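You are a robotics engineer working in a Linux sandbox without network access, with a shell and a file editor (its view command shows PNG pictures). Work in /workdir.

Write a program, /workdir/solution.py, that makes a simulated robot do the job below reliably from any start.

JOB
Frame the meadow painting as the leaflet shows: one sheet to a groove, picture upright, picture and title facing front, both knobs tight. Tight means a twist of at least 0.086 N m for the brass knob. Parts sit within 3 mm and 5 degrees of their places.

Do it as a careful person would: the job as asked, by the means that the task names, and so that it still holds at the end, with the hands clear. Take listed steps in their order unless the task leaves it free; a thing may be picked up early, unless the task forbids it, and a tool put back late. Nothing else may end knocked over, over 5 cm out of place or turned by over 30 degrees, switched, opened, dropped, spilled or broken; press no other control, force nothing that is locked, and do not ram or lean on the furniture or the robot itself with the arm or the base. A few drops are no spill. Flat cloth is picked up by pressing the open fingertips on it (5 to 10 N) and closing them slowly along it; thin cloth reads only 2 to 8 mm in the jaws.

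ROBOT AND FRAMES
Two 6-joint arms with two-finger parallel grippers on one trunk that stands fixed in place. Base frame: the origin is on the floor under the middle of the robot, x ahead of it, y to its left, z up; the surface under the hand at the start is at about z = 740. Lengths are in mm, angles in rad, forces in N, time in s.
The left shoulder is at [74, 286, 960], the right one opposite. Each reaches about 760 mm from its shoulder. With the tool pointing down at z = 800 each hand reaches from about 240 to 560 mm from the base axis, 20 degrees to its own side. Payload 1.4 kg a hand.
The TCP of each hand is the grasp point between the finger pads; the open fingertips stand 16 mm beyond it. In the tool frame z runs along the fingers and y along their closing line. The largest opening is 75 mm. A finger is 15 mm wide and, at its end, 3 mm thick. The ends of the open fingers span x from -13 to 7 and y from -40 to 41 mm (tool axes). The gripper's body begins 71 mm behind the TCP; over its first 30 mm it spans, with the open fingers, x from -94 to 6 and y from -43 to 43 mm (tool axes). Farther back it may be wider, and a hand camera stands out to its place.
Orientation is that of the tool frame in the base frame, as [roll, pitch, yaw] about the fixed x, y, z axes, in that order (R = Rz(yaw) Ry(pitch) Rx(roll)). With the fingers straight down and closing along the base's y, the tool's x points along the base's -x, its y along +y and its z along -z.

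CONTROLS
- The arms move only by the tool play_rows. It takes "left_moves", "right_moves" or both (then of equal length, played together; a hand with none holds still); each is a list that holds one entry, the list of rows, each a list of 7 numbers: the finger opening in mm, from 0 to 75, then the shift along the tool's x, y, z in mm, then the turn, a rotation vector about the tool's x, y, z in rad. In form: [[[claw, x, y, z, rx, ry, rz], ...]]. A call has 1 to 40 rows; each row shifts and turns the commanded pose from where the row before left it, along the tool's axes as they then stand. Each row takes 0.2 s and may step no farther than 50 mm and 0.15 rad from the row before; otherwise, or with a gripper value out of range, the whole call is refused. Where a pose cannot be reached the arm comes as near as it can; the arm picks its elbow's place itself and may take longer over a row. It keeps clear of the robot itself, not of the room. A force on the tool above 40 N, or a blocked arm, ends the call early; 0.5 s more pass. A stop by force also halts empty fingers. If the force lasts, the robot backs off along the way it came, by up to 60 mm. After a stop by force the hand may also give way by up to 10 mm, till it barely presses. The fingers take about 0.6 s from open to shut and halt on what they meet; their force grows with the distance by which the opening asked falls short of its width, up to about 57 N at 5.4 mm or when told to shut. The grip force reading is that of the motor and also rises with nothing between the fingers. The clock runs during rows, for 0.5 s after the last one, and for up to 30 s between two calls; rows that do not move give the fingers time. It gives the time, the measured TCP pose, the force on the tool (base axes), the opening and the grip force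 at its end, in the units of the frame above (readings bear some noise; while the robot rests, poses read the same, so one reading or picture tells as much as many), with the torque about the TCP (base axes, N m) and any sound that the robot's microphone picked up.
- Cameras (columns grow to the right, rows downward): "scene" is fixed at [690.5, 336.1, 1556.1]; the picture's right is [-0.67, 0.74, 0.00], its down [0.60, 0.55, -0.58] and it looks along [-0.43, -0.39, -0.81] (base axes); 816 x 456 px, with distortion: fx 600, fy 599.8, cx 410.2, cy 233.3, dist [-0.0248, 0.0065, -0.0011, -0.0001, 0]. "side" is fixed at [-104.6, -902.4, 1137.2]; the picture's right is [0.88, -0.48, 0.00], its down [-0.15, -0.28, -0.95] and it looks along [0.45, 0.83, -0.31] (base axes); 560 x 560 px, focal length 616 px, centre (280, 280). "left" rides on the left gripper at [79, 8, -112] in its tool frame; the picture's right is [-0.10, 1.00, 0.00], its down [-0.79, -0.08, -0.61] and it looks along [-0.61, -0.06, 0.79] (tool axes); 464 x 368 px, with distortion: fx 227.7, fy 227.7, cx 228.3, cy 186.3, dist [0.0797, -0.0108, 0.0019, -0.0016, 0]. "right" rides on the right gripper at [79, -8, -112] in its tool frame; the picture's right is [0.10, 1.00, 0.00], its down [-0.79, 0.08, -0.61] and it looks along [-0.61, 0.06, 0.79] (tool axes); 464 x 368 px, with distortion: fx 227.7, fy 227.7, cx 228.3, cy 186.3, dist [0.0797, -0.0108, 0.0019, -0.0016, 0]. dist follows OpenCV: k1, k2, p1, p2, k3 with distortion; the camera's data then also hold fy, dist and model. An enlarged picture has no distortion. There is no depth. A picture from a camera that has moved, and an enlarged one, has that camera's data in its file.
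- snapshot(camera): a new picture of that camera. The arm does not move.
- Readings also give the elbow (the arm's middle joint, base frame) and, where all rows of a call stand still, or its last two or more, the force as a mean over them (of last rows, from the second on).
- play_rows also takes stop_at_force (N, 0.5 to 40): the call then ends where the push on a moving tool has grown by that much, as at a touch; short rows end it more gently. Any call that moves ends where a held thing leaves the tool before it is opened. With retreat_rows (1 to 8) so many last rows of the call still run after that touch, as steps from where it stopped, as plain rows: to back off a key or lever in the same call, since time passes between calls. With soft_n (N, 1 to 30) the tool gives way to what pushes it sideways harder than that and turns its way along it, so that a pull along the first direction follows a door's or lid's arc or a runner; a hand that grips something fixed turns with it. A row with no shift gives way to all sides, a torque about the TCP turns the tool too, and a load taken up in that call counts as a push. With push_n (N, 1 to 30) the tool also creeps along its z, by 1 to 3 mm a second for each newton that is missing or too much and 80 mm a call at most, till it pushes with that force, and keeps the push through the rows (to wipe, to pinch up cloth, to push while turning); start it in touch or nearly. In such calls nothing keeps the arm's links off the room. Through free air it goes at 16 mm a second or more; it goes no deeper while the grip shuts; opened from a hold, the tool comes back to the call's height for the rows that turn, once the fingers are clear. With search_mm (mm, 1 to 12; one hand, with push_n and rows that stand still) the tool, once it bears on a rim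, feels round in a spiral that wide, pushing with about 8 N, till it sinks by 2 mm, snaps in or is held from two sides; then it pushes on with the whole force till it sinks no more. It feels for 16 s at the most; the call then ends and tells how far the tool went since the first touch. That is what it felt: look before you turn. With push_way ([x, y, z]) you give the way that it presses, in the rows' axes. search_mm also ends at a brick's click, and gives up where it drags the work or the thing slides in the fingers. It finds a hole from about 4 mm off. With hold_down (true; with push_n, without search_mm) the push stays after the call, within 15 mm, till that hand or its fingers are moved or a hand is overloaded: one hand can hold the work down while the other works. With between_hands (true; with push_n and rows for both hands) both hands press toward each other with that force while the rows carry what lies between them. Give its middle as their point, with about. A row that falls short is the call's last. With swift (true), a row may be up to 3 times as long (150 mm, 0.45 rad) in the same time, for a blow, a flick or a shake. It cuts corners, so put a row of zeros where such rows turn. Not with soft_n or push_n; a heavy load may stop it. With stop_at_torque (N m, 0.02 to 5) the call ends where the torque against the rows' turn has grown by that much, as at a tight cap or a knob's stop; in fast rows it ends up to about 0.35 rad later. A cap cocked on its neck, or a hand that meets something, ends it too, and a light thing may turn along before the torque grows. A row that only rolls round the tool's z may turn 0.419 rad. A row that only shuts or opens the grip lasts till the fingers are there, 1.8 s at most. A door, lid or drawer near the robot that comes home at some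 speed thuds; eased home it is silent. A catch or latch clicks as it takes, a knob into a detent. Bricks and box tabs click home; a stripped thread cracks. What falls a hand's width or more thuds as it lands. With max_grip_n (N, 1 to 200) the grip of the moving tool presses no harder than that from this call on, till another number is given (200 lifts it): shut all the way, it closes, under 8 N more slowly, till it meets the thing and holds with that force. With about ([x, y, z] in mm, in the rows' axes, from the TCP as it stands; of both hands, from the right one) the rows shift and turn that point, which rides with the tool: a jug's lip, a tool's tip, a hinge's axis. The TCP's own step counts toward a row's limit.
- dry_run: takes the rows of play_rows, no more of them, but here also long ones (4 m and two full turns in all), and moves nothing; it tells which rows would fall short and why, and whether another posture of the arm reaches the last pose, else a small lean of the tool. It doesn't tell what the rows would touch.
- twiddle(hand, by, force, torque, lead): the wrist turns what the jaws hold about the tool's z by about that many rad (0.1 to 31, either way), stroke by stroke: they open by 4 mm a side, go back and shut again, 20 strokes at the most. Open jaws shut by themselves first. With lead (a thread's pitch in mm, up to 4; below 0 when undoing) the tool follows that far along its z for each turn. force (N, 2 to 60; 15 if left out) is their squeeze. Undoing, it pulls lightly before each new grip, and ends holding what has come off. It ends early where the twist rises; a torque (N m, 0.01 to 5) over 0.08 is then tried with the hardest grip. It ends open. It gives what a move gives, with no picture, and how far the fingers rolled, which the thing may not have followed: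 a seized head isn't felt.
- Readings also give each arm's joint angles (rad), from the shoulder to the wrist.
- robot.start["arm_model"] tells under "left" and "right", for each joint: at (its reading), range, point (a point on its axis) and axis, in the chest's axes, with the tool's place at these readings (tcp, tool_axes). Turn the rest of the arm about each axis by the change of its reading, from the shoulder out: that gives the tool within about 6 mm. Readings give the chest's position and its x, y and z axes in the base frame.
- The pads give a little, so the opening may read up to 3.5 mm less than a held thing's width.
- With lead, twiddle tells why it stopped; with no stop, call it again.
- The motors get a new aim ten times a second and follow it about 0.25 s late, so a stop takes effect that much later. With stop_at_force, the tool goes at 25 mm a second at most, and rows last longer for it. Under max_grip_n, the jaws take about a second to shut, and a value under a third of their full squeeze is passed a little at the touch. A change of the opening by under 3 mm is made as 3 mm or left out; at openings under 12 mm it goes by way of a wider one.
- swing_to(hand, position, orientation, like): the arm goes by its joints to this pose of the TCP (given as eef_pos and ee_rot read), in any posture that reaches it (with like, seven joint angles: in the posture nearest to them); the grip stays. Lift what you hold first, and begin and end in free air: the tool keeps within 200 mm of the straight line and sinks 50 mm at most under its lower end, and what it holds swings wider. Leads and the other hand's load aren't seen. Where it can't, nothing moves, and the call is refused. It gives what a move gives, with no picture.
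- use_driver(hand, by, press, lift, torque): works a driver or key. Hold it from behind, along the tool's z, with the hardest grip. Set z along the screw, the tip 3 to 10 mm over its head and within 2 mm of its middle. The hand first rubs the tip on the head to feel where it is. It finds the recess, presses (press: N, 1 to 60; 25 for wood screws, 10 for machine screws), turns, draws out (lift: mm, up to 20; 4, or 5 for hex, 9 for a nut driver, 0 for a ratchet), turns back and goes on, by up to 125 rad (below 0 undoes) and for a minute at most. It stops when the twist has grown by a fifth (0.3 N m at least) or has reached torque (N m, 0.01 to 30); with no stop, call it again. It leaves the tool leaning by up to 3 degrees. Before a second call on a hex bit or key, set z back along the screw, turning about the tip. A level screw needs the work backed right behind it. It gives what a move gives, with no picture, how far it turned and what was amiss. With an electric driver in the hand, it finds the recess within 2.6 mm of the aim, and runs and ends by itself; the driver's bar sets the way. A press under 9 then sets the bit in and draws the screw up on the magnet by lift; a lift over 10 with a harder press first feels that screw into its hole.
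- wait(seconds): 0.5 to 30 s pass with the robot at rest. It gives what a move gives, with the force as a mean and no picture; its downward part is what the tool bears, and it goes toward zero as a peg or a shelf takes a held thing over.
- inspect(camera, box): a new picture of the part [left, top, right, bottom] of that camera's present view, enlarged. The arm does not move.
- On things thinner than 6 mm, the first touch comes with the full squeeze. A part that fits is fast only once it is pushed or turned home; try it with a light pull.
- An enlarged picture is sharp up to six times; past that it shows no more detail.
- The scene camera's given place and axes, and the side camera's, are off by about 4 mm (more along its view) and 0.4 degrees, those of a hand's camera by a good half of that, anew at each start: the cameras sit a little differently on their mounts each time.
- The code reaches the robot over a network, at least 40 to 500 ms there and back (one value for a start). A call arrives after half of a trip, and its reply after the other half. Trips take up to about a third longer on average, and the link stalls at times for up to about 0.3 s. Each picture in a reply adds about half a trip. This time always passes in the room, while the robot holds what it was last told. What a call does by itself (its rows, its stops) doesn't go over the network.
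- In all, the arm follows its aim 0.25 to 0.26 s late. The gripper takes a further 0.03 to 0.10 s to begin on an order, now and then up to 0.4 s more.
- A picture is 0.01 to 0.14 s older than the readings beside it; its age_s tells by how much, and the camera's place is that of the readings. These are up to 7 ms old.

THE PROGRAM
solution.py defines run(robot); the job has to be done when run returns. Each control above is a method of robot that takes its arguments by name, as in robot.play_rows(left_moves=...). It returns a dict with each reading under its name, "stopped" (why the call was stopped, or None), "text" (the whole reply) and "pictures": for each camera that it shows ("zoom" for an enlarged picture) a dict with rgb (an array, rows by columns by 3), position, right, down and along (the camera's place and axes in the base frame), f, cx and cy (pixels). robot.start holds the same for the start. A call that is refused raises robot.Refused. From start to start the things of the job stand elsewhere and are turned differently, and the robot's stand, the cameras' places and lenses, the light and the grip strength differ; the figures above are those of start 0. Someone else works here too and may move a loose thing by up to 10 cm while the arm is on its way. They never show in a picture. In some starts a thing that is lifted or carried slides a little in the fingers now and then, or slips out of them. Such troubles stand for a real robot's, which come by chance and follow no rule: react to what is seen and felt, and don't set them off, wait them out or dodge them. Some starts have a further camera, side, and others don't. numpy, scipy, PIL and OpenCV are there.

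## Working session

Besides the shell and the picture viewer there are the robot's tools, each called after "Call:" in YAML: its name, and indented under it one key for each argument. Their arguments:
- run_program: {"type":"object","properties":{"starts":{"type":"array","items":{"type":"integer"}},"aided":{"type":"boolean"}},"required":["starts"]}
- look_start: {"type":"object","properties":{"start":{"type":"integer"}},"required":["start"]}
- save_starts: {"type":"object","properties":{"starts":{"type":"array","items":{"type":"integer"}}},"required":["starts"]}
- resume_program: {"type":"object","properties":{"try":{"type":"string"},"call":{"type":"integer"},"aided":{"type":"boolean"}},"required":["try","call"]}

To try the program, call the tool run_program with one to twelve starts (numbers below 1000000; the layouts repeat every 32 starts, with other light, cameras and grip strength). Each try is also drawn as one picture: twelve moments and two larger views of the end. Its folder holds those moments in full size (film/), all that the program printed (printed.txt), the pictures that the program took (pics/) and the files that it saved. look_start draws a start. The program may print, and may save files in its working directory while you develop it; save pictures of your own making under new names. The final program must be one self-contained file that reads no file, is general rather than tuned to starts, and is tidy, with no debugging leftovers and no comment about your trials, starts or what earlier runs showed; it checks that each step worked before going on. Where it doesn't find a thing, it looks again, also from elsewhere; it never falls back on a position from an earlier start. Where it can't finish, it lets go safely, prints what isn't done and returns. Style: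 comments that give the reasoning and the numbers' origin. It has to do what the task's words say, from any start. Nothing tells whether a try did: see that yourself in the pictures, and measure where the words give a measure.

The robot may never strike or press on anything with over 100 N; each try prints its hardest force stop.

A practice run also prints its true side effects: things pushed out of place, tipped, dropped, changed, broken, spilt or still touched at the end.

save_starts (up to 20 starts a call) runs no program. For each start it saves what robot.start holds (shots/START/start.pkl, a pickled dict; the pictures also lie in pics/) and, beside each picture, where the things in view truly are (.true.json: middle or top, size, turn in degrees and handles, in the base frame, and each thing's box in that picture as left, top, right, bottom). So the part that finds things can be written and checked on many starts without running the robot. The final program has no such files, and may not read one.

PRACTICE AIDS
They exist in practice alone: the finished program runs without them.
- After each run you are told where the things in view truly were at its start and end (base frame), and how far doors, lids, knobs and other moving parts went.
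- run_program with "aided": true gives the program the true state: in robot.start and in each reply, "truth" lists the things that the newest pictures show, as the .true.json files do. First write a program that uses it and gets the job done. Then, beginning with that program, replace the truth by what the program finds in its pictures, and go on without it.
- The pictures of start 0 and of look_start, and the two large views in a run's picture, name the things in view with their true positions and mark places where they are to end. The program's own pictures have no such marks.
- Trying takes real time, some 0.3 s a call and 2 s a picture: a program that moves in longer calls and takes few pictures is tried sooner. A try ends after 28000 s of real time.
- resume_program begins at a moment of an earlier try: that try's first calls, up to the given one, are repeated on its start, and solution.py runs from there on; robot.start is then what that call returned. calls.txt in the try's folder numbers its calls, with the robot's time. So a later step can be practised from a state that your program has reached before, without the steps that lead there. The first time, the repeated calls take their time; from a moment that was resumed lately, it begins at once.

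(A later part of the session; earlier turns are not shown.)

```bash
cd /workdir && cat dev/src/e_grasps.py; cat dev/src/c_wscan.py; cat dev/hooks.py; cat dev/mk.sh dev/sum.sh dev/tr.sh
```

```text
# ---------------------------------------------------------------------------
# How each part may be held, and where it belongs
# ---------------------------------------------------------------------------

class Grasps:
    """Poses of the tool in a part's frame, with the width between the pads and a cost for being awkward."""

    def __init__(self, tools=(), widths=(), costs=(), fits=()):
        self.tools, self.widths = np.reshape(tools, (-1, 4, 4)), np.reshape(widths, -1)
        self.costs, self.fits = np.reshape(costs, -1), np.reshape(fits, -1).astype(bool)

    def __getitem__(self, pick):
        return Grasps(self.tools[pick], self.widths[pick], self.costs[pick], self.fits[pick])

    def add(self, spots, closing, width, tilts, toward=-Z, cost=0.0, fits=True):
        """The fingertips reach as far as the spots. Flat pads let the tool tilt only about their closing line.

        `fits` tells whether the part can be put in its place from such a hold, or only be carried.
        """
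        for spot, sign, tilt in itertools.product(np.array(spots, float), (1, -1), tilts):
            along = rot(closing * tilt * DEG) @ toward
            axes = np.c_[np.cross(sign * closing, along), sign * closing, along]
            pad, tips = axes @ (-2, 0, 9), np.array([(-6, 0, 16), (6, 0, 16)]) @ axes.T
            tool = frame(axes, spot - pad + toward * (pad @ toward - (tips @ toward).max()))
            self.tools, self.widths = np.r_[self.tools, [tool]], np.r_[self.widths, width]
            self.costs = np.r_[self.costs, cost + abs(tilt) / 60 + np.linalg.norm(spot[:2]) / 100]
            self.fits = np.r_[self.fits, fits]
        return self


TILTS = range(-60, 61, 10)
SHEET_HOLD = 14.0  # so deep the fingers reach over a sheet's upper edge


def post_grasps():
    grasps = Grasps()
    for closing, width, across in ((X, 32, Y), (Y, 20, X)):
        grasps.add([(0, 3, POST_HEIGHT - 26)], closing, width, TILTS, cost=0.3 * closing[1])
        for side, z in itertools.product((-1, 1), (50, 70, 90, 110, 130)):
            grasps.add([(0, 3, z) + 9 * side * across], closing, width, range(-45, 46, 15), side * across, cost=1.0)
    return grasps


def rail_grasps():
    grasps = Grasps().add([(0, y, 7) for y in (-25, 0, 25)], X, 32, range(-40, 41, 10))
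    for side in (-1, 1):
        # For a rail on its side: from that side, at an end, where the tenon is not in the way.
        grasps.add([(3 * side, y, 10) for y in (-43, 43)], Z, 20, range(-45, 46, 15), -side * X, fits=False)
        # Askew, by two edges, for a rail that lies out of an upright hand's reach.
        askew = rot(side * 15 * DEG * Y)
        grasps.add([(0, y, 6) for y in (-25, 25)], askew @ X, 34.5, range(-40, 41, 20), askew @ -Z, cost=2, fits=False)
    return grasps.add([(0, y, 16) for y in (-43, 43)], X, 32, range(-45, 46, 15), Z, fits=False)


def top_grasps():
    grasps = Grasps().add([(0, y, 4) for y in (-45, -22, 0, 22, 45)], X, 32, TILTS)
    for toward, closing, width, depth in ((X, Z, 20, 6), (-X, Z, 20, 6), (Z, X, 32, 6)):
        grasps.add([(0, y, 10) + depth * toward for y in (-45, 45)], closing, width, range(-45, 46, 15), toward, fits=False)
    return grasps


def title_grasps():
    # By its ends; tilted away from the plate's side, the hand would stand in the frame.
    grasps = Grasps().add([(0, 0, 2.5)], Y, 68, range(-70, -34, 5))
    grasps.add([(1, 0, 1)], Y, 68, range(-30, 41, 15), fits=False)
    # Lying on its back, or on its plate.
    grasps.add([(5, 0, 6.5)], Y, 68, range(-30, 31, 15), X, fits=False)
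    return grasps.add([(-2, 0, 6.5)], Y, 68, range(-60, 61, 15), rot(120 * DEG * Y) @ -Z, fits=False)


def knob_grasps():
    grasps = Grasps()
    for angle in range(0, 180, 20):
        grasps.add([(0, 0, 2)], rot(Z * angle * DEG) @ X, 18, [-90, -70, *range(-40, 41, 10), 70, 90])
    return grasps


GRASPS = {
    # One finger goes into a mortise, the other round the foot's end.
    "foot": Grasps().add([(FRAME_X, side * 82.7, -6) for side in (-1, 1)], Y, 24.6, range(-40, 41, 10)),
    "bottom rail": rail_grasps(), "top rail": top_grasps(), "title block": title_grasps(),
    **dict.fromkeys(POSTS, post_grasps()), **dict.fromkeys(KNOBS, knob_grasps()),
    **dict.fromkeys(SHEETS, Grasps().add([(0, y, SHEET_HEIGHT - SHEET_HOLD) for y in (-42, -22, 0, 22, 42)], X, 2,
                                         range(-80, 81, 10)))}

# Holds on the lower end, which leave all of the upper one to the other hand.
RELAYS = {**dict.fromkeys(POSTS, Grasps().add([(0, 3, 12)], X, 32, range(-60, 61, 30), Z, fits=False)),
          **dict.fromkeys(SHEETS, Grasps().add([(0, 0, SHEET_HOLD + 6)], X, 2, range(-60, 61, 30), Z, fits=False))}
STROKE_HOLDS = [Grasps().add([(0, 0, 2)], X, 18, [tilt])[0] for tilt in sorted(range(-40, 41, 10), key=abs)]
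SMALL = KNOBS + ["title block"]  # too small for two hands
BOARD_SPOTS = [(-62, 80, 0), (-50, 20, 0), (0, 30, 0), (-20, -40, 0)]  # on the board, clear of its slots

FLIP = turn(Z, 180)
TOP_Z = POST_HEIGHT + TOP_HEIGHT
# Each part's place in the foot's frame. The first upright and the first knob go to the right.
SEATS = {POSTS[0]: shift(FRAME_X, -POST_Y), POSTS[1]: shift(FRAME_X, POST_Y) @ FLIP, "bottom rail": shift(FRAME_X),
         **{name: shift(FRAME_X + (1.5 - k) * GROOVE_PITCH, 0, RAIL_FLOOR) for k, name in enumerate(SHEETS)},
         "top rail": shift(FRAME_X, 0, POST_HEIGHT),
         KNOBS[0]: shift(FRAME_X, -POST_Y, TOP_Z), KNOBS[1]: shift(FRAME_X, POST_Y, TOP_Z), "title block": shift(-29)}
# How far a part slides into its seat: the length of the tenon, the groove or the stud.
DEPTHS = {**dict.fromkeys(POSTS, POST_TENON), **dict.fromkeys(SHEETS, POST_HEIGHT - RAIL_FLOOR), "bottom rail": RAIL_TENON,
          "top rail": STUD_HEIGHT, **dict.fromkeys(KNOBS, STUD_HEIGHT - TOP_HEIGHT), "title block": TITLE_TENON}

# The hand does not fit between the uprights, so it leans to the front with the bottom rail, which rolls over
# its front edge into the slot when it is let go.
RAIL_ROLL = 38.0

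# The points that have to meet an opening, in the part's frame.
SPOTS = {**dict.fromkeys(POSTS, [(0, 0, -POST_TENON)]), **dict.fromkeys(KNOBS, [(0, 0, 0)]),
         **dict.fromkeys(SHEETS, [(0, y, 0) for y in span(0, SHEET_WIDTH)]), "title block": [(0, 0, -TITLE_TENON)],
         "top rail": [(0, -POST_Y, 0), (0, POST_Y, 0)], "bottom rail": [(0, y, 0) for y in span(0, RAIL_LENGTH)]}
# Where shut fingertips press home the parts that are let go early. Behind its middle, the press also rights the rail.
PRESSES = {"bottom rail": Grasps().add([(5, y, RAIL_FLOOR) for y in (-5, 5)], Y, 0, range(-60, -29, 5)),
           **dict.fromkeys(SHEETS, Grasps().add([(0, y, SHEET_HEIGHT) for y in (-20, 0, 20)], X, 0, TILTS)
                           .add([(0, 0, SHEET_HEIGHT)], Y, 0, range(-30, 31, 10)))}


def ways(name):
    """Each way into a part's seat, as poses in the foot's frame: from where it waits to where the hand lets go."""
    seat = SEATS[name]
    above = shift(z=DEPTHS[name] + 12) @ seat
    if name in SHEETS:
        # The studs leave a sheet only 5 mm a side, so it waits in front of them. The fingers are thicker than the
        # gap to the next sheet, so they let go early, and the groove guides the sheet the rest of the way.
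        return [np.array([shift(-30) @ above, above, shift(z=80) @ seat, shift(z=SHEET_HOLD + 2.5) @ seat])]
    if name in KNOBS:
        return [np.array([above, shift(z=THREAD) @ seat]) @ turn(Z, angle) for angle in range(0, 360, 40)]
    found = np.array([above, blend(above, seat, 0.5), seat])
    if name == "bottom rail":
        rolled = seat @ shift(-18.6, 0, 0.5) @ turn(Y, -RAIL_ROLL) @ shift(16)
        found = np.array([shift(-42, 0, 45) @ rolled, shift(z=45) @ rolled, rolled])
    return [found, found @ FLIP] if name.endswith("rail") else [found]


def open_width(name, width):
    """The opening on the way to and from a part: 3 mm a side in the foot's mortise, else up to 7.

    A sheet may lean either way in the rack, by 5 mm at its top.
    """
    return np.minimum(width + (7 if name == "foot" else 30 if name in SHEETS else 14), 75)


# ---------------------------------------------------------------------------
# Seeking a body that may be anywhere
# ---------------------------------------------------------------------------

SIGHTS = unit(np.random.default_rng(0).standard_normal((400, 3)))  # about 10 degrees apart


@functools.lru_cache(maxsize=None)
def sketches(shape, count=72):
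    """For each of the sights, points spread over the edges that show from there, and those edges' directions."""
    random, found = np.random.default_rng(0), []
    for sight in SIGHTS:
        eye = shape.corners.mean(axis=0) + 700 * sight
        edges = shape.outline(eye)
        ways = edges[:, 1] - edges[:, 0]
        ends = np.r_[0, np.linalg.norm(np.cross(ways, sight), axis=1).cumsum()]
        part, edge = np.modf(np.interp(np.linspace(0, ends[-1], 6 * count + 2)[1:-1], ends, np.arange(len(ends))))
        points, ways = edges[edge.astype(int), 0] + part[:, None] * ways[edge.astype(int)], ways[edge.astype(int)]
        shown = np.r_[np.flatnonzero(~shape.hides(points, eye)), 0]
        pick = random.permutation(shown[np.linspace(0, len(shown) - 1, count, endpoint=False).astype(int)])
        found.append(np.r_[points[pick], unit(ways[pick])])
    return np.array(found, np.float32).reshape(len(SIGHTS), 2, count, 3)


@functools.lru_cache(maxsize=None)
def rests(shape):
    """The poses in which a body lies still on level ground, with its middle over the origin."""
    hull, middle, found = ConvexHull(shape.corners), (shape.corners.min(axis=0) + shape.corners.max(axis=0)) / 2, []
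    for plane in np.unique(hull.equations.round(3), axis=0):
        down = unit(plane[:3] + 1e-6)
        pose = frame(rot(unit(np.cross(down, -Z)) * np.arccos(-down[2]))) @ shift(*-middle)
        corners = carry(pose, shape.corners)
        base = corners[corners[:, 2] < corners[:, 2].min() + 0.1, :2]
        # It tips over if its middle is not well above that face, or is high above a small one.
        if ConvexHull(base, qhull_options="QJ").equations[:, 2].max() < 0.2 * corners[:, 2].min():
            found.append(shift(z=-corners[:, 2].min()) @ pose)
    return np.array(found)


def likeness(picture, shape, poses, blur, count=None):
    """For each pose, the share of the body's edges that have one of the picture's within about `blur` mm."""
    if len(poses) > 4000:
        return np.concatenate([likeness(picture, shape, part, blur, count)
                               for part in np.array_split(poses, len(poses) // 3000 + 1)])
    seen = (inv(picture.pose) @ poses).astype(np.float32)
    middles = carry(seen, [shape.corners.mean(axis=0)])
    sketch = sketches(shape)[((-middles @ seen[:, :3, :3])[:, 0] @ SIGHTS.T).argmax(axis=1), :, :count]
    turned = np.ascontiguousarray(np.moveaxis(sketch @ np.swapaxes(seen[:, None, :3, :3], -1, -2), (1, 3), (0, 1)))
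    (x, y, z), (dx, dy, dz) = turned[0] + seen[:, :3, 3].T[..., None], turned[1]
    z = np.maximum(z, 1)
    u, v = (w / z * float(picture.f) + float(middle) for w, middle in zip((x, y), picture.middle))
    width = np.maximum(blur * picture.f / np.maximum(middles[..., 2], 1), 1.2).astype(np.float32)
    return picture.nearness(u, v, np.arctan2(x * dz - z * dx, z * dy - y * dz), width).mean(axis=1)


def scan(pictures, shape, guesses, step, keep=4):
    """The most likely places of a body, best first, from guesses about `step` mm apart. It is kept at their heights."""
    def ranked(poses, *how):
        return poses[np.argsort(-sum(likeness(picture, shape, poses, *how) for picture in pictures))]

    def busy(picture):
        """Most guesses lie on the bare table, with no edge anywhere near their middles."""
        seen = carry(inv(picture.pose), guesses[:, :3, :3] @ middle + guesses[:, :3, 3])
        u, v = np.clip(picture.pixels(seen) + 1.5, 0, picture.size + 1).astype(int).T
        return picture.distances.min(axis=0)[v, u] < np.minimum((2 + radius / 5) * picture.f / seen[:, 2], 250)

    random, middle = np.random.default_rng(0), shape.corners.mean(axis=0)
    radius = np.linalg.norm(shape.corners - middle, axis=1).max()
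    poses = guesses[np.any([busy(picture) for picture in pictures], axis=0)]
    if not len(poses):
        return []
    poses = ranked(poses, 0.7 * step, 20)[:6000]
    for blur, rivals in zip(step * np.array([0.7, 0.5, 0.35, 0.22, 0.14]), (150, 80, 40, 20, keep)):
        poses = ranked(poses, blur)
        # Guesses that are nearly alike count once, so that rival solutions stay alive.
        marks, best = carry(poses, middle + radius * np.eye(3)).reshape(-1, 9), []
        left = np.arange(len(poses))
        while len(left) and len(best) < rivals:
            best.append(poses[left[0]])
            left = left[np.abs(marks[left] - marks[left[0]]).max(axis=1) > 1.5 * step]
        poses = np.repeat(best, 6000 // len(best), axis=0)
        noise = random.standard_normal((len(poses), 3)) * blur * random.uniform(0, 1.2, (len(poses), 1))
        pivots = carry(poses, [middle])[:, 0]
        turns = rot(noise[:, 2:] * Z / radius * 1.5)
        poses = frame(turns, pivots + noise * (1, 1, 0) - np.einsum("nij,nj->ni", turns, pivots)) @ poses
    return best
# dev logging by wrapping methods
import builtins
_LOG=[None,0,0]
def log(*a):
    if _LOG[0] is None: _LOG[0]=open('trace.txt','w')
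    builtins.print(*[f'{x:.2f}' if isinstance(x,float) else vec(x) if isinstance(x,np.ndarray) else x for x in a],file=_LOG[0],flush=True)
def save_fit(fit,tag):
    _LOG[1]+=1;cv2.imwrite(f'L{_LOG[1]:03d}.jpg',fit_image(fit,tag)[...,::-1],[1,85])
    log(f'  L{_LOG[1]:03d}',tag,show(fit))
def hook(cls,name,before=None,after=None):
    if not hasattr(cls,name): return
    old=getattr(cls,name)
    def new(self,*a,**k):
        if before: before(self,*a,**k)
        r=old(self,*a,**k)
        if after: after(self,r,*a,**k)
        return r
    setattr(cls,name,new)
def brief(x): return x.hand if isinstance(x,Arm) else x if isinstance(x,(str,int,float)) else ('tool'+vec(six(x.tools[0]).round().astype(int)) if isinstance(x,Grasps) and len(x.tools)==1 else '')
_TR={};_NOW={}
TNAME={'foot':'frame foot','board':'frame parts board','rack':'sheet rack','leaflet':'frame leaflet',**dict.fromkeys(POSTS,'frame upright'),**dict.fromkeys(KNOBS,'brass knob')}
TMID={'foot':(0,0,-11),'bottom rail':(0,0,5),'top rail':(0,0,10),'title block':(0,0,4),**dict.fromkeys(POSTS,(0,3,84.5)),**dict.fromkeys(KNOBS,(0,0,10.8)),**dict.fromkeys(SHEETS,(0,0,74))}
def _truth(ts):
    for t in ts:
        old=_TR.setdefault(t['name'],[]);c=np.array(t['centre'])
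        if old and min(np.linalg.norm(c-o) for o in old)>3 and t['name'] in('frame foot','sheet rack','frame parts board','frame leaflet'): log('  MOVED',t['name'],c,t['yaw'],t['tilt'],f'c{_LOG[2]}')
        if not old or min(np.linalg.norm(c-o) for o in old)>3: old.append(c)
    for n in {t['name'] for t in ts}:
        new=[t for t in ts if t['name']==n]
        _NOW[n]=new+[t for t in _NOW.get(n,[]) if n in('frame upright','brass knob') and len(new)<2 and np.linalg.norm(np.subtract(t['centre'],new[0]['centre']))>30][:1]
def truth_of(W,name):
    c=carry(W.pose(name),TMID.get(name,(SHAPES[name].corners.min(0)+SHAPES[name].corners.max(0))/2));ts=_NOW.get(TNAME.get(name,name))
    return c,ts and min(ts,key=lambda t:np.linalg.norm(c-t['centre']))
def truth_err(W,name,base='foot'):
    (c,t),(c0,t0)=truth_of(W,name),truth_of(W,base)
    if not(t and t0): return ''
    return f"err{vec(((c-t['centre'])-(c0-t0['centre']))@W.pose('foot')[:3,:3])} tilt{lean(W.pose(name)):.0f}/{t['tilt']}"
class Counter:
    def __init__(s,r): s._r=r;s.start=r.start;s.Refused=r.Refused
    def __getattr__(s,n):
        f=getattr(s._r,n)
        def g(*a,**k):
            _LOG[2]+=1;r=f(*a,**k)
            if r.get('stopped'): log('  STOP',r['stopped'])
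            for key in r:
                if 'sound' in key or 'hear' in key: log('  SOUND',r[key])
            if any(w in r.get('text','') for w in('thud','click','crack')): log('  SOUND',r['text'][-120:].replace('\n',' '))
            _truth(r.get('truth') or [])
            return r
        return g
_view=Worker.view
def _view2(s,camera,lens,names,eye=None):
    v=_view(s,camera,lens,names,eye);v.how=(camera,list(names),eye,{h:(a.joints,a.slack) for h,a in s.arms.items()});return v
Worker.view=_view2
def _match(s,fit,views,doubts):
    save_fit(fit,'+'.join(v.how[0][:2] for v in views))
    pics=[dict(how=v.how,png=cv2.imencode('.png',v.picture.rgb)[1],f=v.picture.f,middle=v.picture.middle,pose=v.picture.pose) for v in views]
    pickle.dump((get_state(s),doubts,pics,_NOW),open(f'L{_LOG[1]:03d}.pkl','wb'))
hook(Worker,'match',after=_match)
hook(Worker,'settle',after=lambda s,r,arm,pose,tol,point=(0,0,0),run_up=(),rounds=0:log('  settle',tol,carry(pose,point)-carry(arm.pose(),point),'trim',arm.trim,f'c{_LOG[2]}'))
hook(Worker,'sight',after=lambda s,r,arm,*a:log('  sight',arm.hand,*[f"{x[2]}{vec(six(inv(arm.pose()@arm.camera())@s.pose(x[2])@x[3]))}" for x in r]))
def _flaws(s,r,*a):
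    for a in s.arms.values(): log('flaws',a.hand,a.flaws[0]/DEG,a.flaws[3,:3],a.flaws[3,3:]/DEG,a.flaws[4,:3])
    log('bases',*[six(s.pose(n))[[0,1,5]] for n in('foot','board','rack')])
hook(Worker,'survey',after=_flaws)
for _n in ('take','hand_over','set_down','fit_part','insert','thread','let_go','park','screw','draw_foot','locate','withdraw','retreat','fetch_early','press','tighten','finish'):
    hook(Fitter,_n,before=(lambda n:lambda s,*a,**k:log(n,*[brief(x) for x in (*a,*k.values())],f'c{_LOG[2]}'))(_n))
hook(Bench,'path',after=lambda s,r,arm,goal:r is None and log('  nopath',arm.hand,s.clearance(arm,np.array([arm.joints,goal]),s.tool_balls(arm),company=s.company(s.other(arm)))))
def _at(s,name):
    T=inv(s.site(name)@SEATS[name])@s.pose(name)
    return six(T@(FLIP if name.endswith('rail') and abs(heading(T))>90 else np.eye(4)))
hook(Fitter,'measure',after=lambda s,r,arm,name:log('    at',sh(name),_at(s,name),truth_err(s,name),f'c{_LOG[2]}'))
hook(Fitter,'check',after=lambda s,r,name:log('    sits',sh(name),_at(s,name),truth_err(s,name),f'c{_LOG[2]}'))
hook(Fitter,'lag',after=lambda s,r,arm,*a:log('  lag',float(r),arm.pose()[:3,3]-arm.pose(arm.goal)[:3,3],s.reply[arm.hand+'_contact_force']))
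hook(Fitter,'close_on',after=lambda s,r,arm,name,g:log('  width',s.reply[arm.hand+'_gripper_width'],'of',g.widths[0],s.reply[arm.hand+'_grip_force'],six(s.poses[name]@g.tools[0])))
def load_state(robot,blob):
    import base64,zlib
    ds=[pickle.loads(zlib.decompress(base64.b64decode(b))) for b in blob]
    d,n=min(ds,key=lambda e:sum(np.abs(np.array(robot.start[h+'_joint angles'])[JOINTS]-e[0]['arms'][h]['joints']).sum() for h in HANDS));_LOG[2]=n
    W=set_state(d,robot)
    if 'lenses' not in d:
        W.lenses={}
        for c in('scene','side','left','right'):
            try: W.lenses[c]=Lens(robot.snapshot(camera=c)['pictures'][c])
            except robot.Refused: pass
        W.fixed=[c for c in W.lenses if c not in HANDS];W.overview()
    return W
def save_state(W,tag):
    pickle.dump((get_state(W),_LOG[2]),open(f'state_{_LOG[2]}.pkl','wb'));log('STATE',tag,'call',_LOG[2],f'cpu{time.process_time():.0f}')
hook(Fitter,'knob_gap',after=lambda s,r,arm,name:log('    gap',float(r),truth_err(s,name,'top rail')))
hook(Fitter,'above',after=lambda s,r,*a:log('  above',float(r)))
def _tq(s,r,arm,*a,**k):
    if arm.claw==0 and not s.things(arm.hand) and abs(arm.opening-17)<4: log('    tq',s.reply[arm.hand+'_grip_force'],s.reply[arm.hand+'_ft_torque'][2])
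hook(Worker,'glide',after=_tq)
hook(Fitter,'bring',before=lambda s,name:save_state(s,name))
def _err(s,name):
    c,t=truth_of(s,name);P=s.pose(name)
    return f"{c.round()} h{heading(P):.0f} lean{lean(P):.0f} truth {t and (t['centre'],t['yaw']+90,t['tilt'])}"
hook(Seeker,'confirm',after=lambda s,r,name,pose:log('  confirm',name,r,six(pose.astype(float)).round(),'->',_err(s,name),s.holder[name],f'c{_LOG[2]}'))
hook(Seeker,'suspects',after=lambda s,r,name,middle,ov:r and log('  suspects',middle[:2].round(),*[f"{l:.2f}@{p[0,3]:.0f},{p[1,3]:.0f}" for l,p in r[:3]]))
hook(Worker,'survey',before=lambda s:[log('scan',n,_err(s,n)) for n in LARGE])
_solve=Fit.solve
def _solve2(self,*a):
    f=_solve(self,*a)
    if sys._getframe(1).f_code.co_name=='confirm':
        n=next(iter(f.free));_CF.append(f);log('    rival',f"{f.count[n]}/{f.support(n):.2f} s{f.score():.1f}",six(f[n]).round())
    return f
Fit.solve=_solve2;_CF=[]
def _cf(s,r,name,pose):
    if _CF: f=max([f for f in _CF if f.views[0].picture is _CF[-1].views[0].picture],key=Fit.score);save_fit(f,'confirm');_CF.clear()
hook(Seeker,'confirm',after=_cf)
def print(*a): log('TROUBLE' if str(a[0]).startswith('Trouble') else 'PRINT',*a,f'c{_LOG[2]}')
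Fitter.persist.__kwdefaults__['tries']=5
_run=run
def run(robot):
    import traceback,builtins
    R=Counter(robot);_truth(robot.start.get('truth') or [])
    try:
        if 'STATE' in globals() and robot.start['time_s']>1: dev_resume(load_state(R,STATE))
        else: dev_main(R)
    except Exception as e: log('FAILED',*traceback.format_exc().split('\n')[-9:]);builtins.print('crash',repr(e)[:150])
    log('END',f'c{_LOG[2]}',f'cpu{time.process_time():.0f}')
def dev_main(R): _run(R)
def dev_resume(W):
    for name in SEATS:
        if W.holder[name]!='foot' or name in KNOBS and W.poses[name][2,3]>TOP_Z+1: W.persist(W.bring,name)
    for a in W.arms.values(): W.finish(a)
    print(W.undone())
#!/bin/bash
# mk.sh [runX|-] [RUN:START:CALL ...]   (several states may be embedded; the matching one is used)
cd /workdir; r=$1; shift; [ "$r" = "-" ] && r=
cat dev/src/[a-z]_*.py dev/dv.py dev/hooks.py ${r:+dev/$r.py} > solution.py
[ -n "$1" ] && python -c "
import base64,zlib,sys,glob
def f(a):
    r,s,c=a.split(':');return base64.b64encode(zlib.compress(open(sorted(glob.glob(f'runs/*{r}*start{s}/state_{c}.pkl')+glob.glob(f'runs/*{r}*start{s}_*/state_{c}.pkl'))[-1],'rb').read()))
print('STATE='+repr([f(a) for a in sys.argv[1:]]))" "$@" >> solution.py
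python -m py_compile solution.py
#!/bin/bash
for d in /workdir/runs/$1_start*; do echo -n "== ${d##*_}: "; grep -E "STATE|FAILED|MOVED|REFOUND|STOP|SOUND|TROUBLE|^hand_over|^set_down|^find|^line_up.*True" $d/trace.txt | cut -c1-${2:-120} | sed -E 's/STATE //;s/ call / /;s/^hand_over.*/HO/;s/^set_down.*/SD/;s/^line_up.*/RETRY/' | tr '\n' ';' ; echo; done
#!/bin/bash
# tr.sh RUN START from-pattern nlines [width]
f=$(ls -d /workdir/runs/*$1_start$2|tail -1)/trace.txt
awk -v p="$3" '$0~p{f=1} f' $f | grep -v "^  sight" | head -${4:-40} | cut -c1-${5:-210}
```

```bash
cd /workdir && cat dev/src/f_bench.py
```

```text
# ---------------------------------------------------------------------------
# What is known of the bench, and planning on it
# ---------------------------------------------------------------------------

BACK_OFF = 32.0  # the hand comes to a part, and leaves it, by this far along its fingers
LIFT = 32.0  # enough to draw any part out of its slot
GOOD = 0.45  # an ease from which on a move has all the room that it needs
BEADS = {name: shape.beads() for name, shape in SHAPES.items()}


class Trouble(Exception):
    """A step did not go as planned."""


class Bench:
    """Each thing's pose is kept in the frame of its holder: the table (None), another thing or a hand."""

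    def __init__(self, start):
        self.arms = {hand: Arm(start, hand) for hand in HANDS}
        self.poses, self.holder = {}, {}
        self.lost = set(SHAPES) - set(STORED)  # the things that are not yet, or no longer, known to be at their poses
        self.random = np.random.default_rng(0)

    @property
    def margin(self):
        """The distance to keep from everything on the way: enough to pass over a part that lies somewhere unknown."""
        return 35.0 if self.lost else 12.0

    def known(self):
        """The things that have a pose and are not in a hand."""
        return [name for name in self.holder if self.chain(name)[0] in self.holder]

    def chain(self, name):
        return [] if name is None else self.chain(self.holder.get(name)) + [name]

    def pose(self, name):
        first, *rest = self.chain(name)
        return (self.arms[first].pose() if first in HANDS else self.poses[first]) @ place(self.poses, rest)

    def put(self, name, pose, holder=None):
        self.poses[name], self.holder[name] = rigid(pose), holder

    def things(self, holder):
        return [name for name in self.holder if self.holder[name] == holder]

    def other(self, arm):
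        return self.arms[HANDS[arm.hand == HANDS[0]]]

    # Keeping clear -----------------------------------------------------------

    def tool_balls(self, arm):
        """The balls of the hand and of what it holds."""
        balls = [hand_balls(arm.opening)]
        for name in self.things(arm.hand):
            balls.append(np.c_[carry(self.poses[name], BEADS[name]), np.zeros(len(BEADS[name]))])
        return np.concatenate(balls)

    def company(self, arm, postures=None):
        """The balls of an arm as it stands and will soon stand, or at these postures, for the other arm to keep off."""
        middles, radii = arm.balls(np.array([arm.joints, *arm.ahead]) if postures is None else postures, self.tool_balls(arm))
        return middles.reshape(-1, 3), np.tile(radii, len(middles))

    def clearance(self, arm, joints, tool_balls, ignore=(), company=None):
        """For each posture, the least distance from the things, from the arm's own links and from the company."""
        if len(joints) > 150:  # in portions, to spare memory
            return np.concatenate([self.clearance(arm, part, tool_balls, ignore, company)
                                   for part in np.array_split(joints, len(joints) // 100 + 1)])
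        middles, radii = arm.balls(joints, tool_balls)
        outer, tool = slice(6, None), slice(len(arm.limbs), None)  # the first six balls stay high above the bench
        gaps = [SURROUNDINGS.gap(middles[:, outer]) - radii[outer]]
        for name in self.known():
            if name not in ignore:
                gaps.append(SHAPES[name].gap(carry(inv(self.pose(name)), middles[:, outer])) - radii[outer])
        gaps += [np.linalg.norm(middles[:, tool] - middles[:, k, None], axis=2) - radii[tool] - radii[k] for k in range(6)]
        if company is not None:
            gaps.append(between(middles, *company) - radii)
        return np.min([gap.min(axis=1) for gap in gaps], axis=0)

    def path(self, arm, goal):
        """Postures from the present one to the goal, with free straight ways between them: a lazy road map."""
        balls, company = self.tool_balls(arm), self.company(self.other(arm))
        ends = np.array([arm.joints, goal])
        tight = self.clearance(arm, ends, balls, company=company)
        if not tight[1] > -1:
            return None

        def free(a, b):
            way = np.linspace(a, b, int(np.linalg.norm((a - b) * LEVERS) / 10) + 3)
            # At its ends the way is closer to things than the margin, and has to draw away from them.
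            need = np.minimum((tight - 1.5 + 0.12 * cdist(way * LEVERS, ends * LEVERS)).min(axis=1), self.margin)
            return all((self.clearance(arm, way[k::3], balls, company=company) > need[k::3]).all() for k in (1, 0, 2))

        if free(*ends):
            return ends
        for count in (150, 400, 1000):
            nodes = np.r_[ends, self.stops(arm, ends, count)]
            nodes = nodes[np.r_[True, True, self.clearance(arm, nodes[2:], balls, company=company) > self.margin]]
            # The power makes short, likely free edges cheaper than long ones.
            lengths, known = cdist(nodes * LEVERS, nodes * LEVERS) ** 1.4, set()
            for _ in range(count):
                before = dijkstra(lengths, indices=0, return_predecessors=True)[1]
                if before[1] < 0:
                    break
                route = [1]
                while route[0] != 0:
                    route.insert(0, before[route[0]])
                for a, b in zip(route, route[1:]):
                    if (a, b) not in known and not free(nodes[a], nodes[b]):
                        lengths[a, b] = lengths[b, a] = 0
                        break
                    known.add((a, b))
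                else:
                    for k in range(len(route) - 2, 0, -1):
                        if free(nodes[route[k - 1]], nodes[route[k + 1]]):
                            del route[k]
                    return nodes[route]
        return None

    def stops(self, arm, ends, count):
        """Postures to pass through: some above and beside the ends, some scattered about the line between them."""
        near = frame(np.tile(np.eye(3), (count, 1, 1)), self.random.normal((0, 0, 50), 40, (count, 3)))
        near = arm.solve(near @ arm.pose(ends)[self.random.integers(2, size=count)])
        wide = ends[0] + self.random.random((2 * count, 1)) * (ends[1] - ends[0])
        wide += self.random.normal(0, 0.45, wide.shape) * self.random.random((2 * count, 1))
        stops = np.r_[near[:count // 3], wide]
        return stops[arm.room(stops) > 0.05][:count]

    # Choosing holds ----------------------------------------------------------

    def ease(self, arm, name, way, grasps):
        """How well each grasp does for a part that goes this way: 1 with room to spare, below 0 not at all.

        At the way's last pose the hand also has to come or leave along its fingers.
        """
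        steps = [pose @ grasps.tools for pose in way]
        steps += [steps[-1] @ shift(z=-BACK_OFF * part) for part in (0.5, 1)]
        joints = arm.solve(np.concatenate(steps)).reshape(len(steps), -1, 6)
        ease = np.minimum(arm.room(joints).min(axis=0) / 0.2 - 0.15, 1)
        for width in np.unique(grasps.widths[ease > 0]):
            pick = (ease > 0) & (grasps.widths == width)
            gap = self.clearance(arm, joints[:, pick].reshape(-1, 6), hand_balls(open_width(name, width)), [name])
            # Fingertips come within two or three millimetres of a top or a neighbour in most holds.
            ease[pick] = np.minimum(ease[pick], 0.5 + gap.reshape(len(steps), -1).min(axis=0) / 2)
        return ease

    def taking(self, arm, name, pose=None, grasps=None):
        pose = self.pose(name) if pose is None else pose
        return self.ease(arm, name, [shift(z=LIFT) @ pose, pose], grasps or GRASPS[name])

    def fitting(self, arm, name, grasps=None):
        """Ease of each grasp (columns) for putting the part in its place by each of its ways (rows)."""
        grasps = grasps or GRASPS[name]
        return np.array([np.where(grasps.fits, self.ease(arm, name, self.pose("foot") @ way, grasps), -1) for way in ways(name)])

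    def stroke(self, name):
        """The longest clockwise turn of a knob on its stud: its length in degrees, the arm, the grasp at its start."""
        best, seat = (0, None, None), self.pose("foot") @ SEATS[name]
        for arm, hold in itertools.product(self.arms.values(), STROKE_HOLDS):
            turned = Grasps(frame(rot(np.arange(0, -360, -10)[:, None] * DEG * Z)) @ hold.tools, *np.tile([hold.widths, [0], [1]], 36))
            free = self.ease(arm, name, [shift(z=THREAD) @ seat, shift(z=1.5) @ seat], turned) > 0.3
            joints = arm.solve(seat @ turned.tools)
            linked = free & np.roll(free, -1) & (np.abs(joints - np.roll(joints, -1, axis=0)).max(axis=1) < 0.5)
            runs = [np.argmin(np.r_[np.roll(linked, -k), False]) for k in range(36)]
            # The holds come with the most upright first; past half a turn, a longer stroke is no reason to lean more.
            best = max(best, (min(10 * max(runs), 180), arm, turned[np.argmax(runs)]), key=lambda plan: plan[0])
        return best

    def best_hold(self, name, pose=None):
        """Ease, arm and grasp with which one hand takes the part and puts it in its place."""
        return self.choose(GRASPS[name], {arm: np.minimum(self.taking(arm, name, pose), self.fitting(arm, name).max(axis=0))
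                                          for arm in self.arms.values()})

    def choose(self, grasps, eases):
        arm = max(eases, key=lambda arm: merit(eases[arm], grasps).max())
        best = merit(eases[arm], grasps).argmax()
        return eases[arm][best], arm, grasps[best]

    def meeting(self, name, giver, holds, eases, gap=8.0, relay=False):
        """Plan a hand-over from one of these holds: its ease, the hold, the other hand's grasp, the part's pose.

        In a relay the other hand only keeps the part till the first one takes it back with a better grasp.
        """
        taker, grasps, best = self.other(giver), (RELAYS if relay else GRASPS)[name], (-1, None, None, None)
        fitting = np.full(len(grasps.tools), self.fitting(giver, name).max()) if relay else self.fitting(taker, name).max(axis=0)
        # The best pairs are much alike; some chance in the order brings different ones to the fore.
        pairs = np.add.outer(merit(eases, holds), merit(fitting, grasps))
        pairs += self.random.normal(0, 0.04, pairs.shape)
        order = zip(*np.unravel_index(np.argsort(-pairs, axis=None), pairs.shape))
        apart_enough = ((a, b) for a, b in order if min(eases[a], fitting[b]) > 0 and hands_gap(name, holds[a], grasps[b]) > gap)
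        for a, b in itertools.islice(apart_enough, 30):
            if min(eases[a], fitting[b]) > best[0]:
                ease, pose = self.mid_air(name, giver, holds[a], grasps[b])
                best = max(best, (min(ease, eases[a], fitting[b]), holds[a], grasps[b], pose), key=lambda plan: plan[0])
            if best[0] > GOOD:
                break
        return best

    def mid_air(self, name, giver, hold, grasp, count=2000):
        """Ease and pose of a place for the part, between the arms and above the things, where both holds are in reach."""
        taker, middle = self.other(giver), (hold.tools[0, :3, 3] + grasp.tools[0, :3, 3]) / 2
        low, high = (270, -130, 960), (450, 130, 1130)
        turns, spots = Rotation.random(count, random_state=self.random).as_matrix(), self.random.uniform(low, high, (count, 3))
        for scatter in (0.25, 0.12, None):
            poses = frame(turns, spots - turns @ middle)
            joints = [np.array([arm.solve(poses @ held.tools[0] @ shift(z=-back)) for back in (0, BACK_OFF)])
                      for arm, held in ((giver, hold), (taker, grasp))]
            room = np.minimum(giver.room(joints[0]), taker.room(joints[1])).min(axis=0)
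            if scatter is None or np.sort(room)[-15] > 0.2:
                break
            best = np.repeat(np.argsort(-room)[:40], count // 40)
            turns = rot(self.random.normal(0, scatter, (count, 3))) @ turns[best]
            spots = np.clip(spots[best] + self.random.normal(0, 150 * scatter, (count, 3)), low, high)
        beads = np.c_[carry(inv(hold.tools[0]), BEADS[name]), np.zeros(len(BEADS[name]))]
        wide = [hand_balls(open_width(name, held.widths[0])) for held in (hold, grasp)]
        for k in np.argsort(-room)[np.arange(25) ** 2 // 3 + np.arange(25)]:
            if room[k] < 0.05:
                break
            limbs, radii = giver.balls(joints[0][:1, k], wide[0][:0])
            theirs, sizes = taker.balls(joints[1][:1, k], wide[1][:0])
            gaps = [self.clearance(giver, joints[0][:, k], np.r_[wide[0], beads], [name], (theirs[0], sizes)),
                    self.clearance(taker, joints[1][:, k], wide[1], [name], (limbs[0], radii))]
            if np.min(gaps) > 20:
                return room[k] / 0.2 - 0.15, poses[k]
        return -1, None

    def stopover(self, name, arm, holds, eases):
        """Plan to stand the part somewhere so that it can be taken anew: ease, the hold, the part's pose."""
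        known = [carry(self.pose(base), SHAPES[base].corners)[:, :2] for base in ("foot", "board", "rack")]
        # Only the table round these three is known to be there.
        rim, best, later = ConvexHull(np.concatenate(known)).equations, (-1, None, None), self.finished(name)
        spots = self.random.uniform(self.pose("foot")[:2, 3] - 400, self.pose("foot")[:2, 3] + 400, (1200, 2))
        spots = [(x, y, TABLE_Z) for x, y in spots[(spots @ rim[:, :2].T + rim[:, 2]).max(axis=1) < 35]]
        spots += [tuple(spot) for spot in carry(self.pose("board"), BOARD_SPOTS)] * 10
        for x, y, z in self.random.permutation(spots):
            pose = level(x, y, z + (DEPTHS[name] if name in SLOTS else 0), self.random.uniform(-180, 180))
            beads = carry(shift(z=12) @ pose, BEADS[name])
            if min(SHAPES[thing].gap(carry(inv(self.pose(thing)), beads)).min() for thing in self.known() if thing != name) < 10:
                continue
            setting = np.minimum(eases, self.taking(arm, name, pose, holds))
            pick = merit(setting, holds).argmax()
            if setting[pick] > max(best[0], 0):
                best = max(best, (min(setting[pick], later.best_hold(name, pose)[0]), holds[pick], pose), key=lambda plan: plan[0])
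                if best[0] > GOOD:
                    break
        return best

    def finished(self, name):
        """The bench as it will be when it is this part's turn."""
        later = copy.copy(self)
        later.poses, later.holder = dict(self.poses), dict(self.holder)
        for part in itertools.takewhile(name.__ne__, SEATS):
            later.put(part, SEATS[part], "foot")
        return later

    def first_hold(self, name):
        """Ease, arm and grasp to take a part with: straight to its place if that is easy, else by way of a change of grip."""
        plans = [self.best_hold(name)]
        taking = {arm: self.taking(arm, name) for arm in self.arms.values()}
        changes = [self.meeting, functools.partial(self.meeting, relay=True) if name in RELAYS else self.stopover]
        for change in changes[name in SMALL:]:
            for arm in sorted(taking, key=lambda arm: -taking[arm].max()):
                if max(plan[0] for plan in plans) < GOOD and taking[arm].max() > 0:
                    ease, hold = change(name, arm, GRASPS[name], taking[arm])[:2]
                    # A change of grip is a risk of its own.
                    plans.append((ease - 0.15 * (ease < GOOD), arm, hold))
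        return max(plans, key=lambda plan: plan[0])

    # Choosing where to look from ---------------------------------------------

    def lookouts(self, arm, target, distances, count=5000):
        """Free postures, with the camera's pose, at which the target shows above the fingers in the picture."""
        draw = self.random.uniform
        up, around = np.arcsin(draw(0.3, 1, count)), draw(0, 2 * np.pi, count)
        sight = -np.c_[np.cos(up) * np.cos(around), np.cos(up) * np.sin(around), np.sin(up)]
        ray = unit(np.c_[draw(-0.3, 0.3, count), draw(-0.45, -0.25, count), np.ones(count)])
        onto = unit(np.cross(ray, sight)) * np.arccos((ray * sight).sum(axis=1))[:, None]
        eyes = target - sight * draw(*distances, (count, 1))
        cameras = frame(rot(sight * draw(-np.pi, np.pi, (count, 1))) @ rot(onto), eyes)
        joints = arm.solve(cameras @ inv(arm.camera()))
        keep = arm.room(joints) > 0.08
        gaps = self.clearance(arm, joints[keep], self.tool_balls(arm), company=self.company(self.other(arm)))
        keep[keep] = gaps > self.margin + 8
        return joints[keep], cameras[keep]


def between(points, middles, radii):
    """Distance of each point from the nearest of these balls."""
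    gaps = np.full(points.shape[:-1], np.inf)
    for size in np.unique(np.ceil(radii / 3)):
        pick = np.ceil(radii / 3) == size
        gaps = np.minimum(gaps, cKDTree(middles[pick]).query(points, distance_upper_bound=200)[0] - radii[pick].max())
    return gaps


def merit(eases, grasps):
    return np.minimum(eases, 0.7) - 0.12 * grasps.costs - 10 * (eases <= 0)


def hands_gap(name, hold, grasp):
    """Distance between two hands on one part, also while one of them comes or leaves with its fingers open."""
    balls = [hand_balls(open_width(name, held.widths[0])) for held in (hold, grasp)]
    gaps = []
    for backs in ((0, 0), (0, BACK_OFF), (BACK_OFF, 0)):
        a, b = (carry(held.tools[0] @ shift(z=-back), its[:, :3]) for held, back, its in zip((hold, grasp), backs, balls))
        gaps.append((cdist(a, b) - balls[0][:, 3:] - balls[1][:, 3]).min())
        if gaps[-1] < 0:
            break
    return min(gaps)
```

```bash
cd /workdir && dev/sum.sh 031 100; ls runs/031_start13 | grep -v '^L' | head -30; dev/tr.sh 031 13 'STATE bottom' 60 200
```

```text
== start13:   MOVED frame foot [431.0 -18.0 751.0] -90.00 0 c132;first upright 136 cpu72;second upright 185 cpu82;bottom rail 222 cpu91;HO;  MOVED frame foot [434.0 -19.0 751.0] -89.00 0 c278;TROUBLE Trouble: a corner of the bottom rail missed its way. c282;bottom rail 284 cpu103;backing board 360 cpu122;HO;meadow painting 416 cpu133;HO;HO;window mount 482 cpu145;clear pane 533 cpu155;top rail 588 cpu164;first knob 635 cpu175;second knob 777 cpu185;title block 963 cpu197;
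== start2:   MOVED frame foot [416.0 -95.0 751.0] -90.00 0 c130;first upright 134 cpu72;second upright 166 cpu75;HO;bottom rail 208 cpu82;SD;TROUBLE Trouble: the left hand missed the bottom rail. c235;bottom rail 242 cpu89;SD;TROUBLE Trouble: the right hand missed the bottom rail. c264;bottom rail 271 cpu98;SD;TROUBLE Trouble: the left hand missed the bottom rail. c298;bottom rail 305 cpu105;SD;TROUBLE Trouble: the left hand missed the bottom rail. c331;bottom rail 338 cpu111;HO;backing board 426 cpu136;HO;meadow painting 481 cpu146;window mount 539 cpu157;clear pane 588 cpu166;top rail 631 cpu175;first knob 660 cpu181;second knob 812 cpu188;title block 987 cpu197;SD;
== start3: TROUBLE Trouble: the bottom rail is nowhere to be seen. c130;TROUBLE Trouble: the bottom rail is nowhere to be seen. c224;TROUBLE Trouble: the bottom rail is nowhere to be seen. c322;TROUBLE Trouble: the bottom rail is nowhere to be seen. c414;TROUBLE Trouble: the bottom rail is nowhere to be seen. c500;
== start4:   MOVED frame foot [424.0 60 751.0] -90.00 0 c132;SD;first upright 151 cpu75;second upright 187 cpu80;HO;bottom rail 230 cpu87;HO;SD;backing board 340 cpu107;HO;meadow painting 403 cpu119;HO;window mount 453 cpu130;clear pane 494 cpu137;HO;top rail 550 cpu151;first knob 589 cpu158;second knob 783 cpu167;title block 919 cpu177;TROUBLE Trouble: the title block did not go in. c945;title block 947 cpu184;
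calls.txt
film
film.png
pics
printed.txt
solution.py
state_136.pkl
state_185.pkl
state_222.pkl
state_284.pkl
state_360.pkl
state_416.pkl
state_482.pkl
state_533.pkl
state_588.pkl
state_635.pkl
state_777.pkl
state_963.pkl
trace.txt
STATE bottom rail call 222 cpu91
take right bottom rail tool[20 43 10 76 -58 -58] c222
  L022 ri bottom:227/0.95 bottom[0.2 1.7 0.7 0 -0.7 -0.4]
  settle 1.50 [1.2 0.1 0.4] trim [0.7 0.4 -2.3] c227
  settle 1.00 [0 0.2 -0.8] trim [0.7 0.4 -2.3] c228
  width 18.90 of 20.00 53.00 [0.5 0 -0.5 0 0 0]
hand_over right bottom rail tool[0 4 24 122 122 -11]  c230
  nopath right [14.8 -32.7]
park left c230
  L023 le+ri bottom:191/0.79 bottom[1.6 -2.9 0.4 0 0 0.2]
  settle 1.50 [0.5 0 -0.4] trim [0 0 0] c237
  settle 1.00 [0.4 -0.7 -0.9] trim [0 0 0] c238
  width 31.30 of 32.00 53.10 [0.1 0 -0.1 0 -0.2 0]
fit_part left bottom rail c241
park right c241
  L024 le+ri+sc+si bottom:516/0.86 foot:765/0.94 u1:647/0.96 u2:505/0.99 bottom[-0.7 0.5 -2.6 -0.4 0.2 0.1] foot[0.4 0.6 0 0 0 0]
    at bottom [-48.7 -3.5 53.8 -0.1 -37.8 -0.4] err[0.3 0.6 0.7] tilt38/37 c247
thread left bottom rail   100.60 c247
  settle 0.70 [0.1 -0.4 0] trim [2.4 -1.5 2.3] c250
  L025 le+ri+sc+si bottom:493/0.83 foot:778/0.95 u1:636/0.95 u2:498/0.97 bottom[-0.1 -0.1 -0.1 0 0.2 -0.1] foot[0.1 -0.1 0 0 0 0]
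    at bottom [-36.4 -2.3 55.4 -1.3 -37.5 -5.1] err[-0.4 -0.1 0.4] tilt37/37 c254
  settle 0.70 [-0.4 -0.4 -0.1] trim [2.2 0.1 1.2] c257
  lag 0.16 [-0.2 1.4 0.4] [-3.2, 4.0, 0.9]
  settle 0.70 [-0.3 0.8 -1.4] trim [1.8 -1.8 4.3] c263
  L026 le+ri+sc+si bottom:469/0.85 foot:774/0.96 u1:627/0.95 u2:540/0.95 bottom[-0.1 0 -0.1 0 0.1 0] foot[-0.4 -0.4 0 0 0 0]
    at bottom [-25.3 1.8 57.5 -1.3 -37.5 -4.7] err[-0.4 0.1 0.4] tilt38/37 c267
  settle 0.70 [0.2 -0.4 -0.5] trim [1.0 -1.4 1.0] c271
  L027 le+ri+sc+si bottom:469/0.84 foot:763/0.95 u1:618/0.93 u2:526/0.94 bottom[-0.1 0 0.1 0 0.1 0] foot[0.1 0.1 0 0 0 0]
    at bottom [-26.7 1.5 56.3 -1.4 -37.5 -4.7] err[0.2 -0.2 0.3] tilt37/37 c275
  settle 0.70 [-0.1 0.2 0] trim [1.0 -1.4 1.0] c276
  lag 2.43 [-2.4 -1.1 0.2] [-2.9, 1.3, 0.6]
  MOVED frame foot [434.0 -19.0 751.0] -89.00 0 c278
  L028 le+ri+sc+si bottom:507/0.85 foot:759/0.95 u1:364/0.58 u2:469/0.91 bottom[-0.1 0 0.2 0.1 0.1 -0.1] foot[2.1 -0.5 0 0 0 1.5]
    at bottom [-21.7 -1.2 52.5 -0.9 -36.1 -4.1] err[0.4 0.7 0.6] tilt36/36 c282
TROUBLE Trouble: a corner of the bottom rail missed its way. c282
withdraw left c282
retreat left c282
withdraw right c283
retreat right c283
STATE bottom rail call 284 cpu103
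fit_part left bottom rail c284
  L029 le+ri+sc+si+ri bottom:569/0.84 foot:946/0.95 u1:866/0.96 u2:578/0.94 bottom[0 0 -0.3 0.1 0.1 0.1] foot[-0.2 0.7 0 0 0 0.3]
    at bottom [-46.7 1.5 54.1 0.2 -37.5 0] err[0.2 0.4 0.1] tilt37/37 c291
thread left bottom rail   100.60 c291
  settle 0.70 [0.4 -0.2 0.9] trim [1.8 -1.7 2.0] c294
  L030 le+ri+si+ri bottom:441/0.80 foot:707/0.97 u1:537/0.92 u2:531/0.97 bottom[0 -0.1 -0.1 -0.2 0.1 -0.1] foot[-0.1 1.3 0 0 0 0.1]
    at bottom [-38.7 -2.8 54.2 -1.6 -37.4 -5.3] err[-0.6 0.6 0.2] tilt37/37 c299
  settle 0.70 [-0.3 0.1 -0.9] trim [3.1 -0.7 1.6] c304
  L031 le+ri+sc+si bottom:516/0.86 foot:641/0.93 u1:524/0.93 u2:480/0.93 bottom[0 0.1 0 0 0.1 0] foot[0.3 -0.8 0 0 0 -0.1]
    at bottom [-36.7 -1.7 56.2 -1.5 -37.6 -4.9] err[0.4 0.8 0.1] tilt38/38 c308
  settle 0.70 [-0.4 0 -1.1] trim [3.1 -0.7 1.6] c309
  lag -1.39 [1.4 0.7 0.5] [-3.5, 3.7, 0.9]
  settle 0.70 [-0.6 -0.2 0.5] trim [2.5 -0.6 4.7] c313
  L032 le+ri+sc+si+ri bottom:590/0.83 foot:791/0.91 u1:630/0.92 u2:574/0.92 bottom[0 -0.1 0 0.1 0 0] foot[-0.2 0 0 0 0 0]
    at bottom [-25.6 1.7 56.1 -1.2 -37.3 -4.9] err[-0.6 0.5 0.1] tilt37/37 c319
  settle 0.70 [0.1 0.5 -1.3] trim [2.0 -1.2 3.4] c324
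  lag 0.12 [-0.1 -1.1 2.3] [-1.4, 1.0, 0.7]
  L033 le+ri+sc+si bottom:415/0.86 foot:669/0.95 u1:529/0.93 u2:538/0.91 bottom[0 0.2 0.2 0 -0.1 0.1] foot[0.4 -1.1 0 0 0 -0.1]
    at bottom [-8.9 -0.3 59.0 -0.5 -38.0 -1.2] err[0.1 0.9 0.9] tilt38/38 c330
  settle 0.70 [0 0 0.2] trim [1.2 -1.5 -0.9] c334
```

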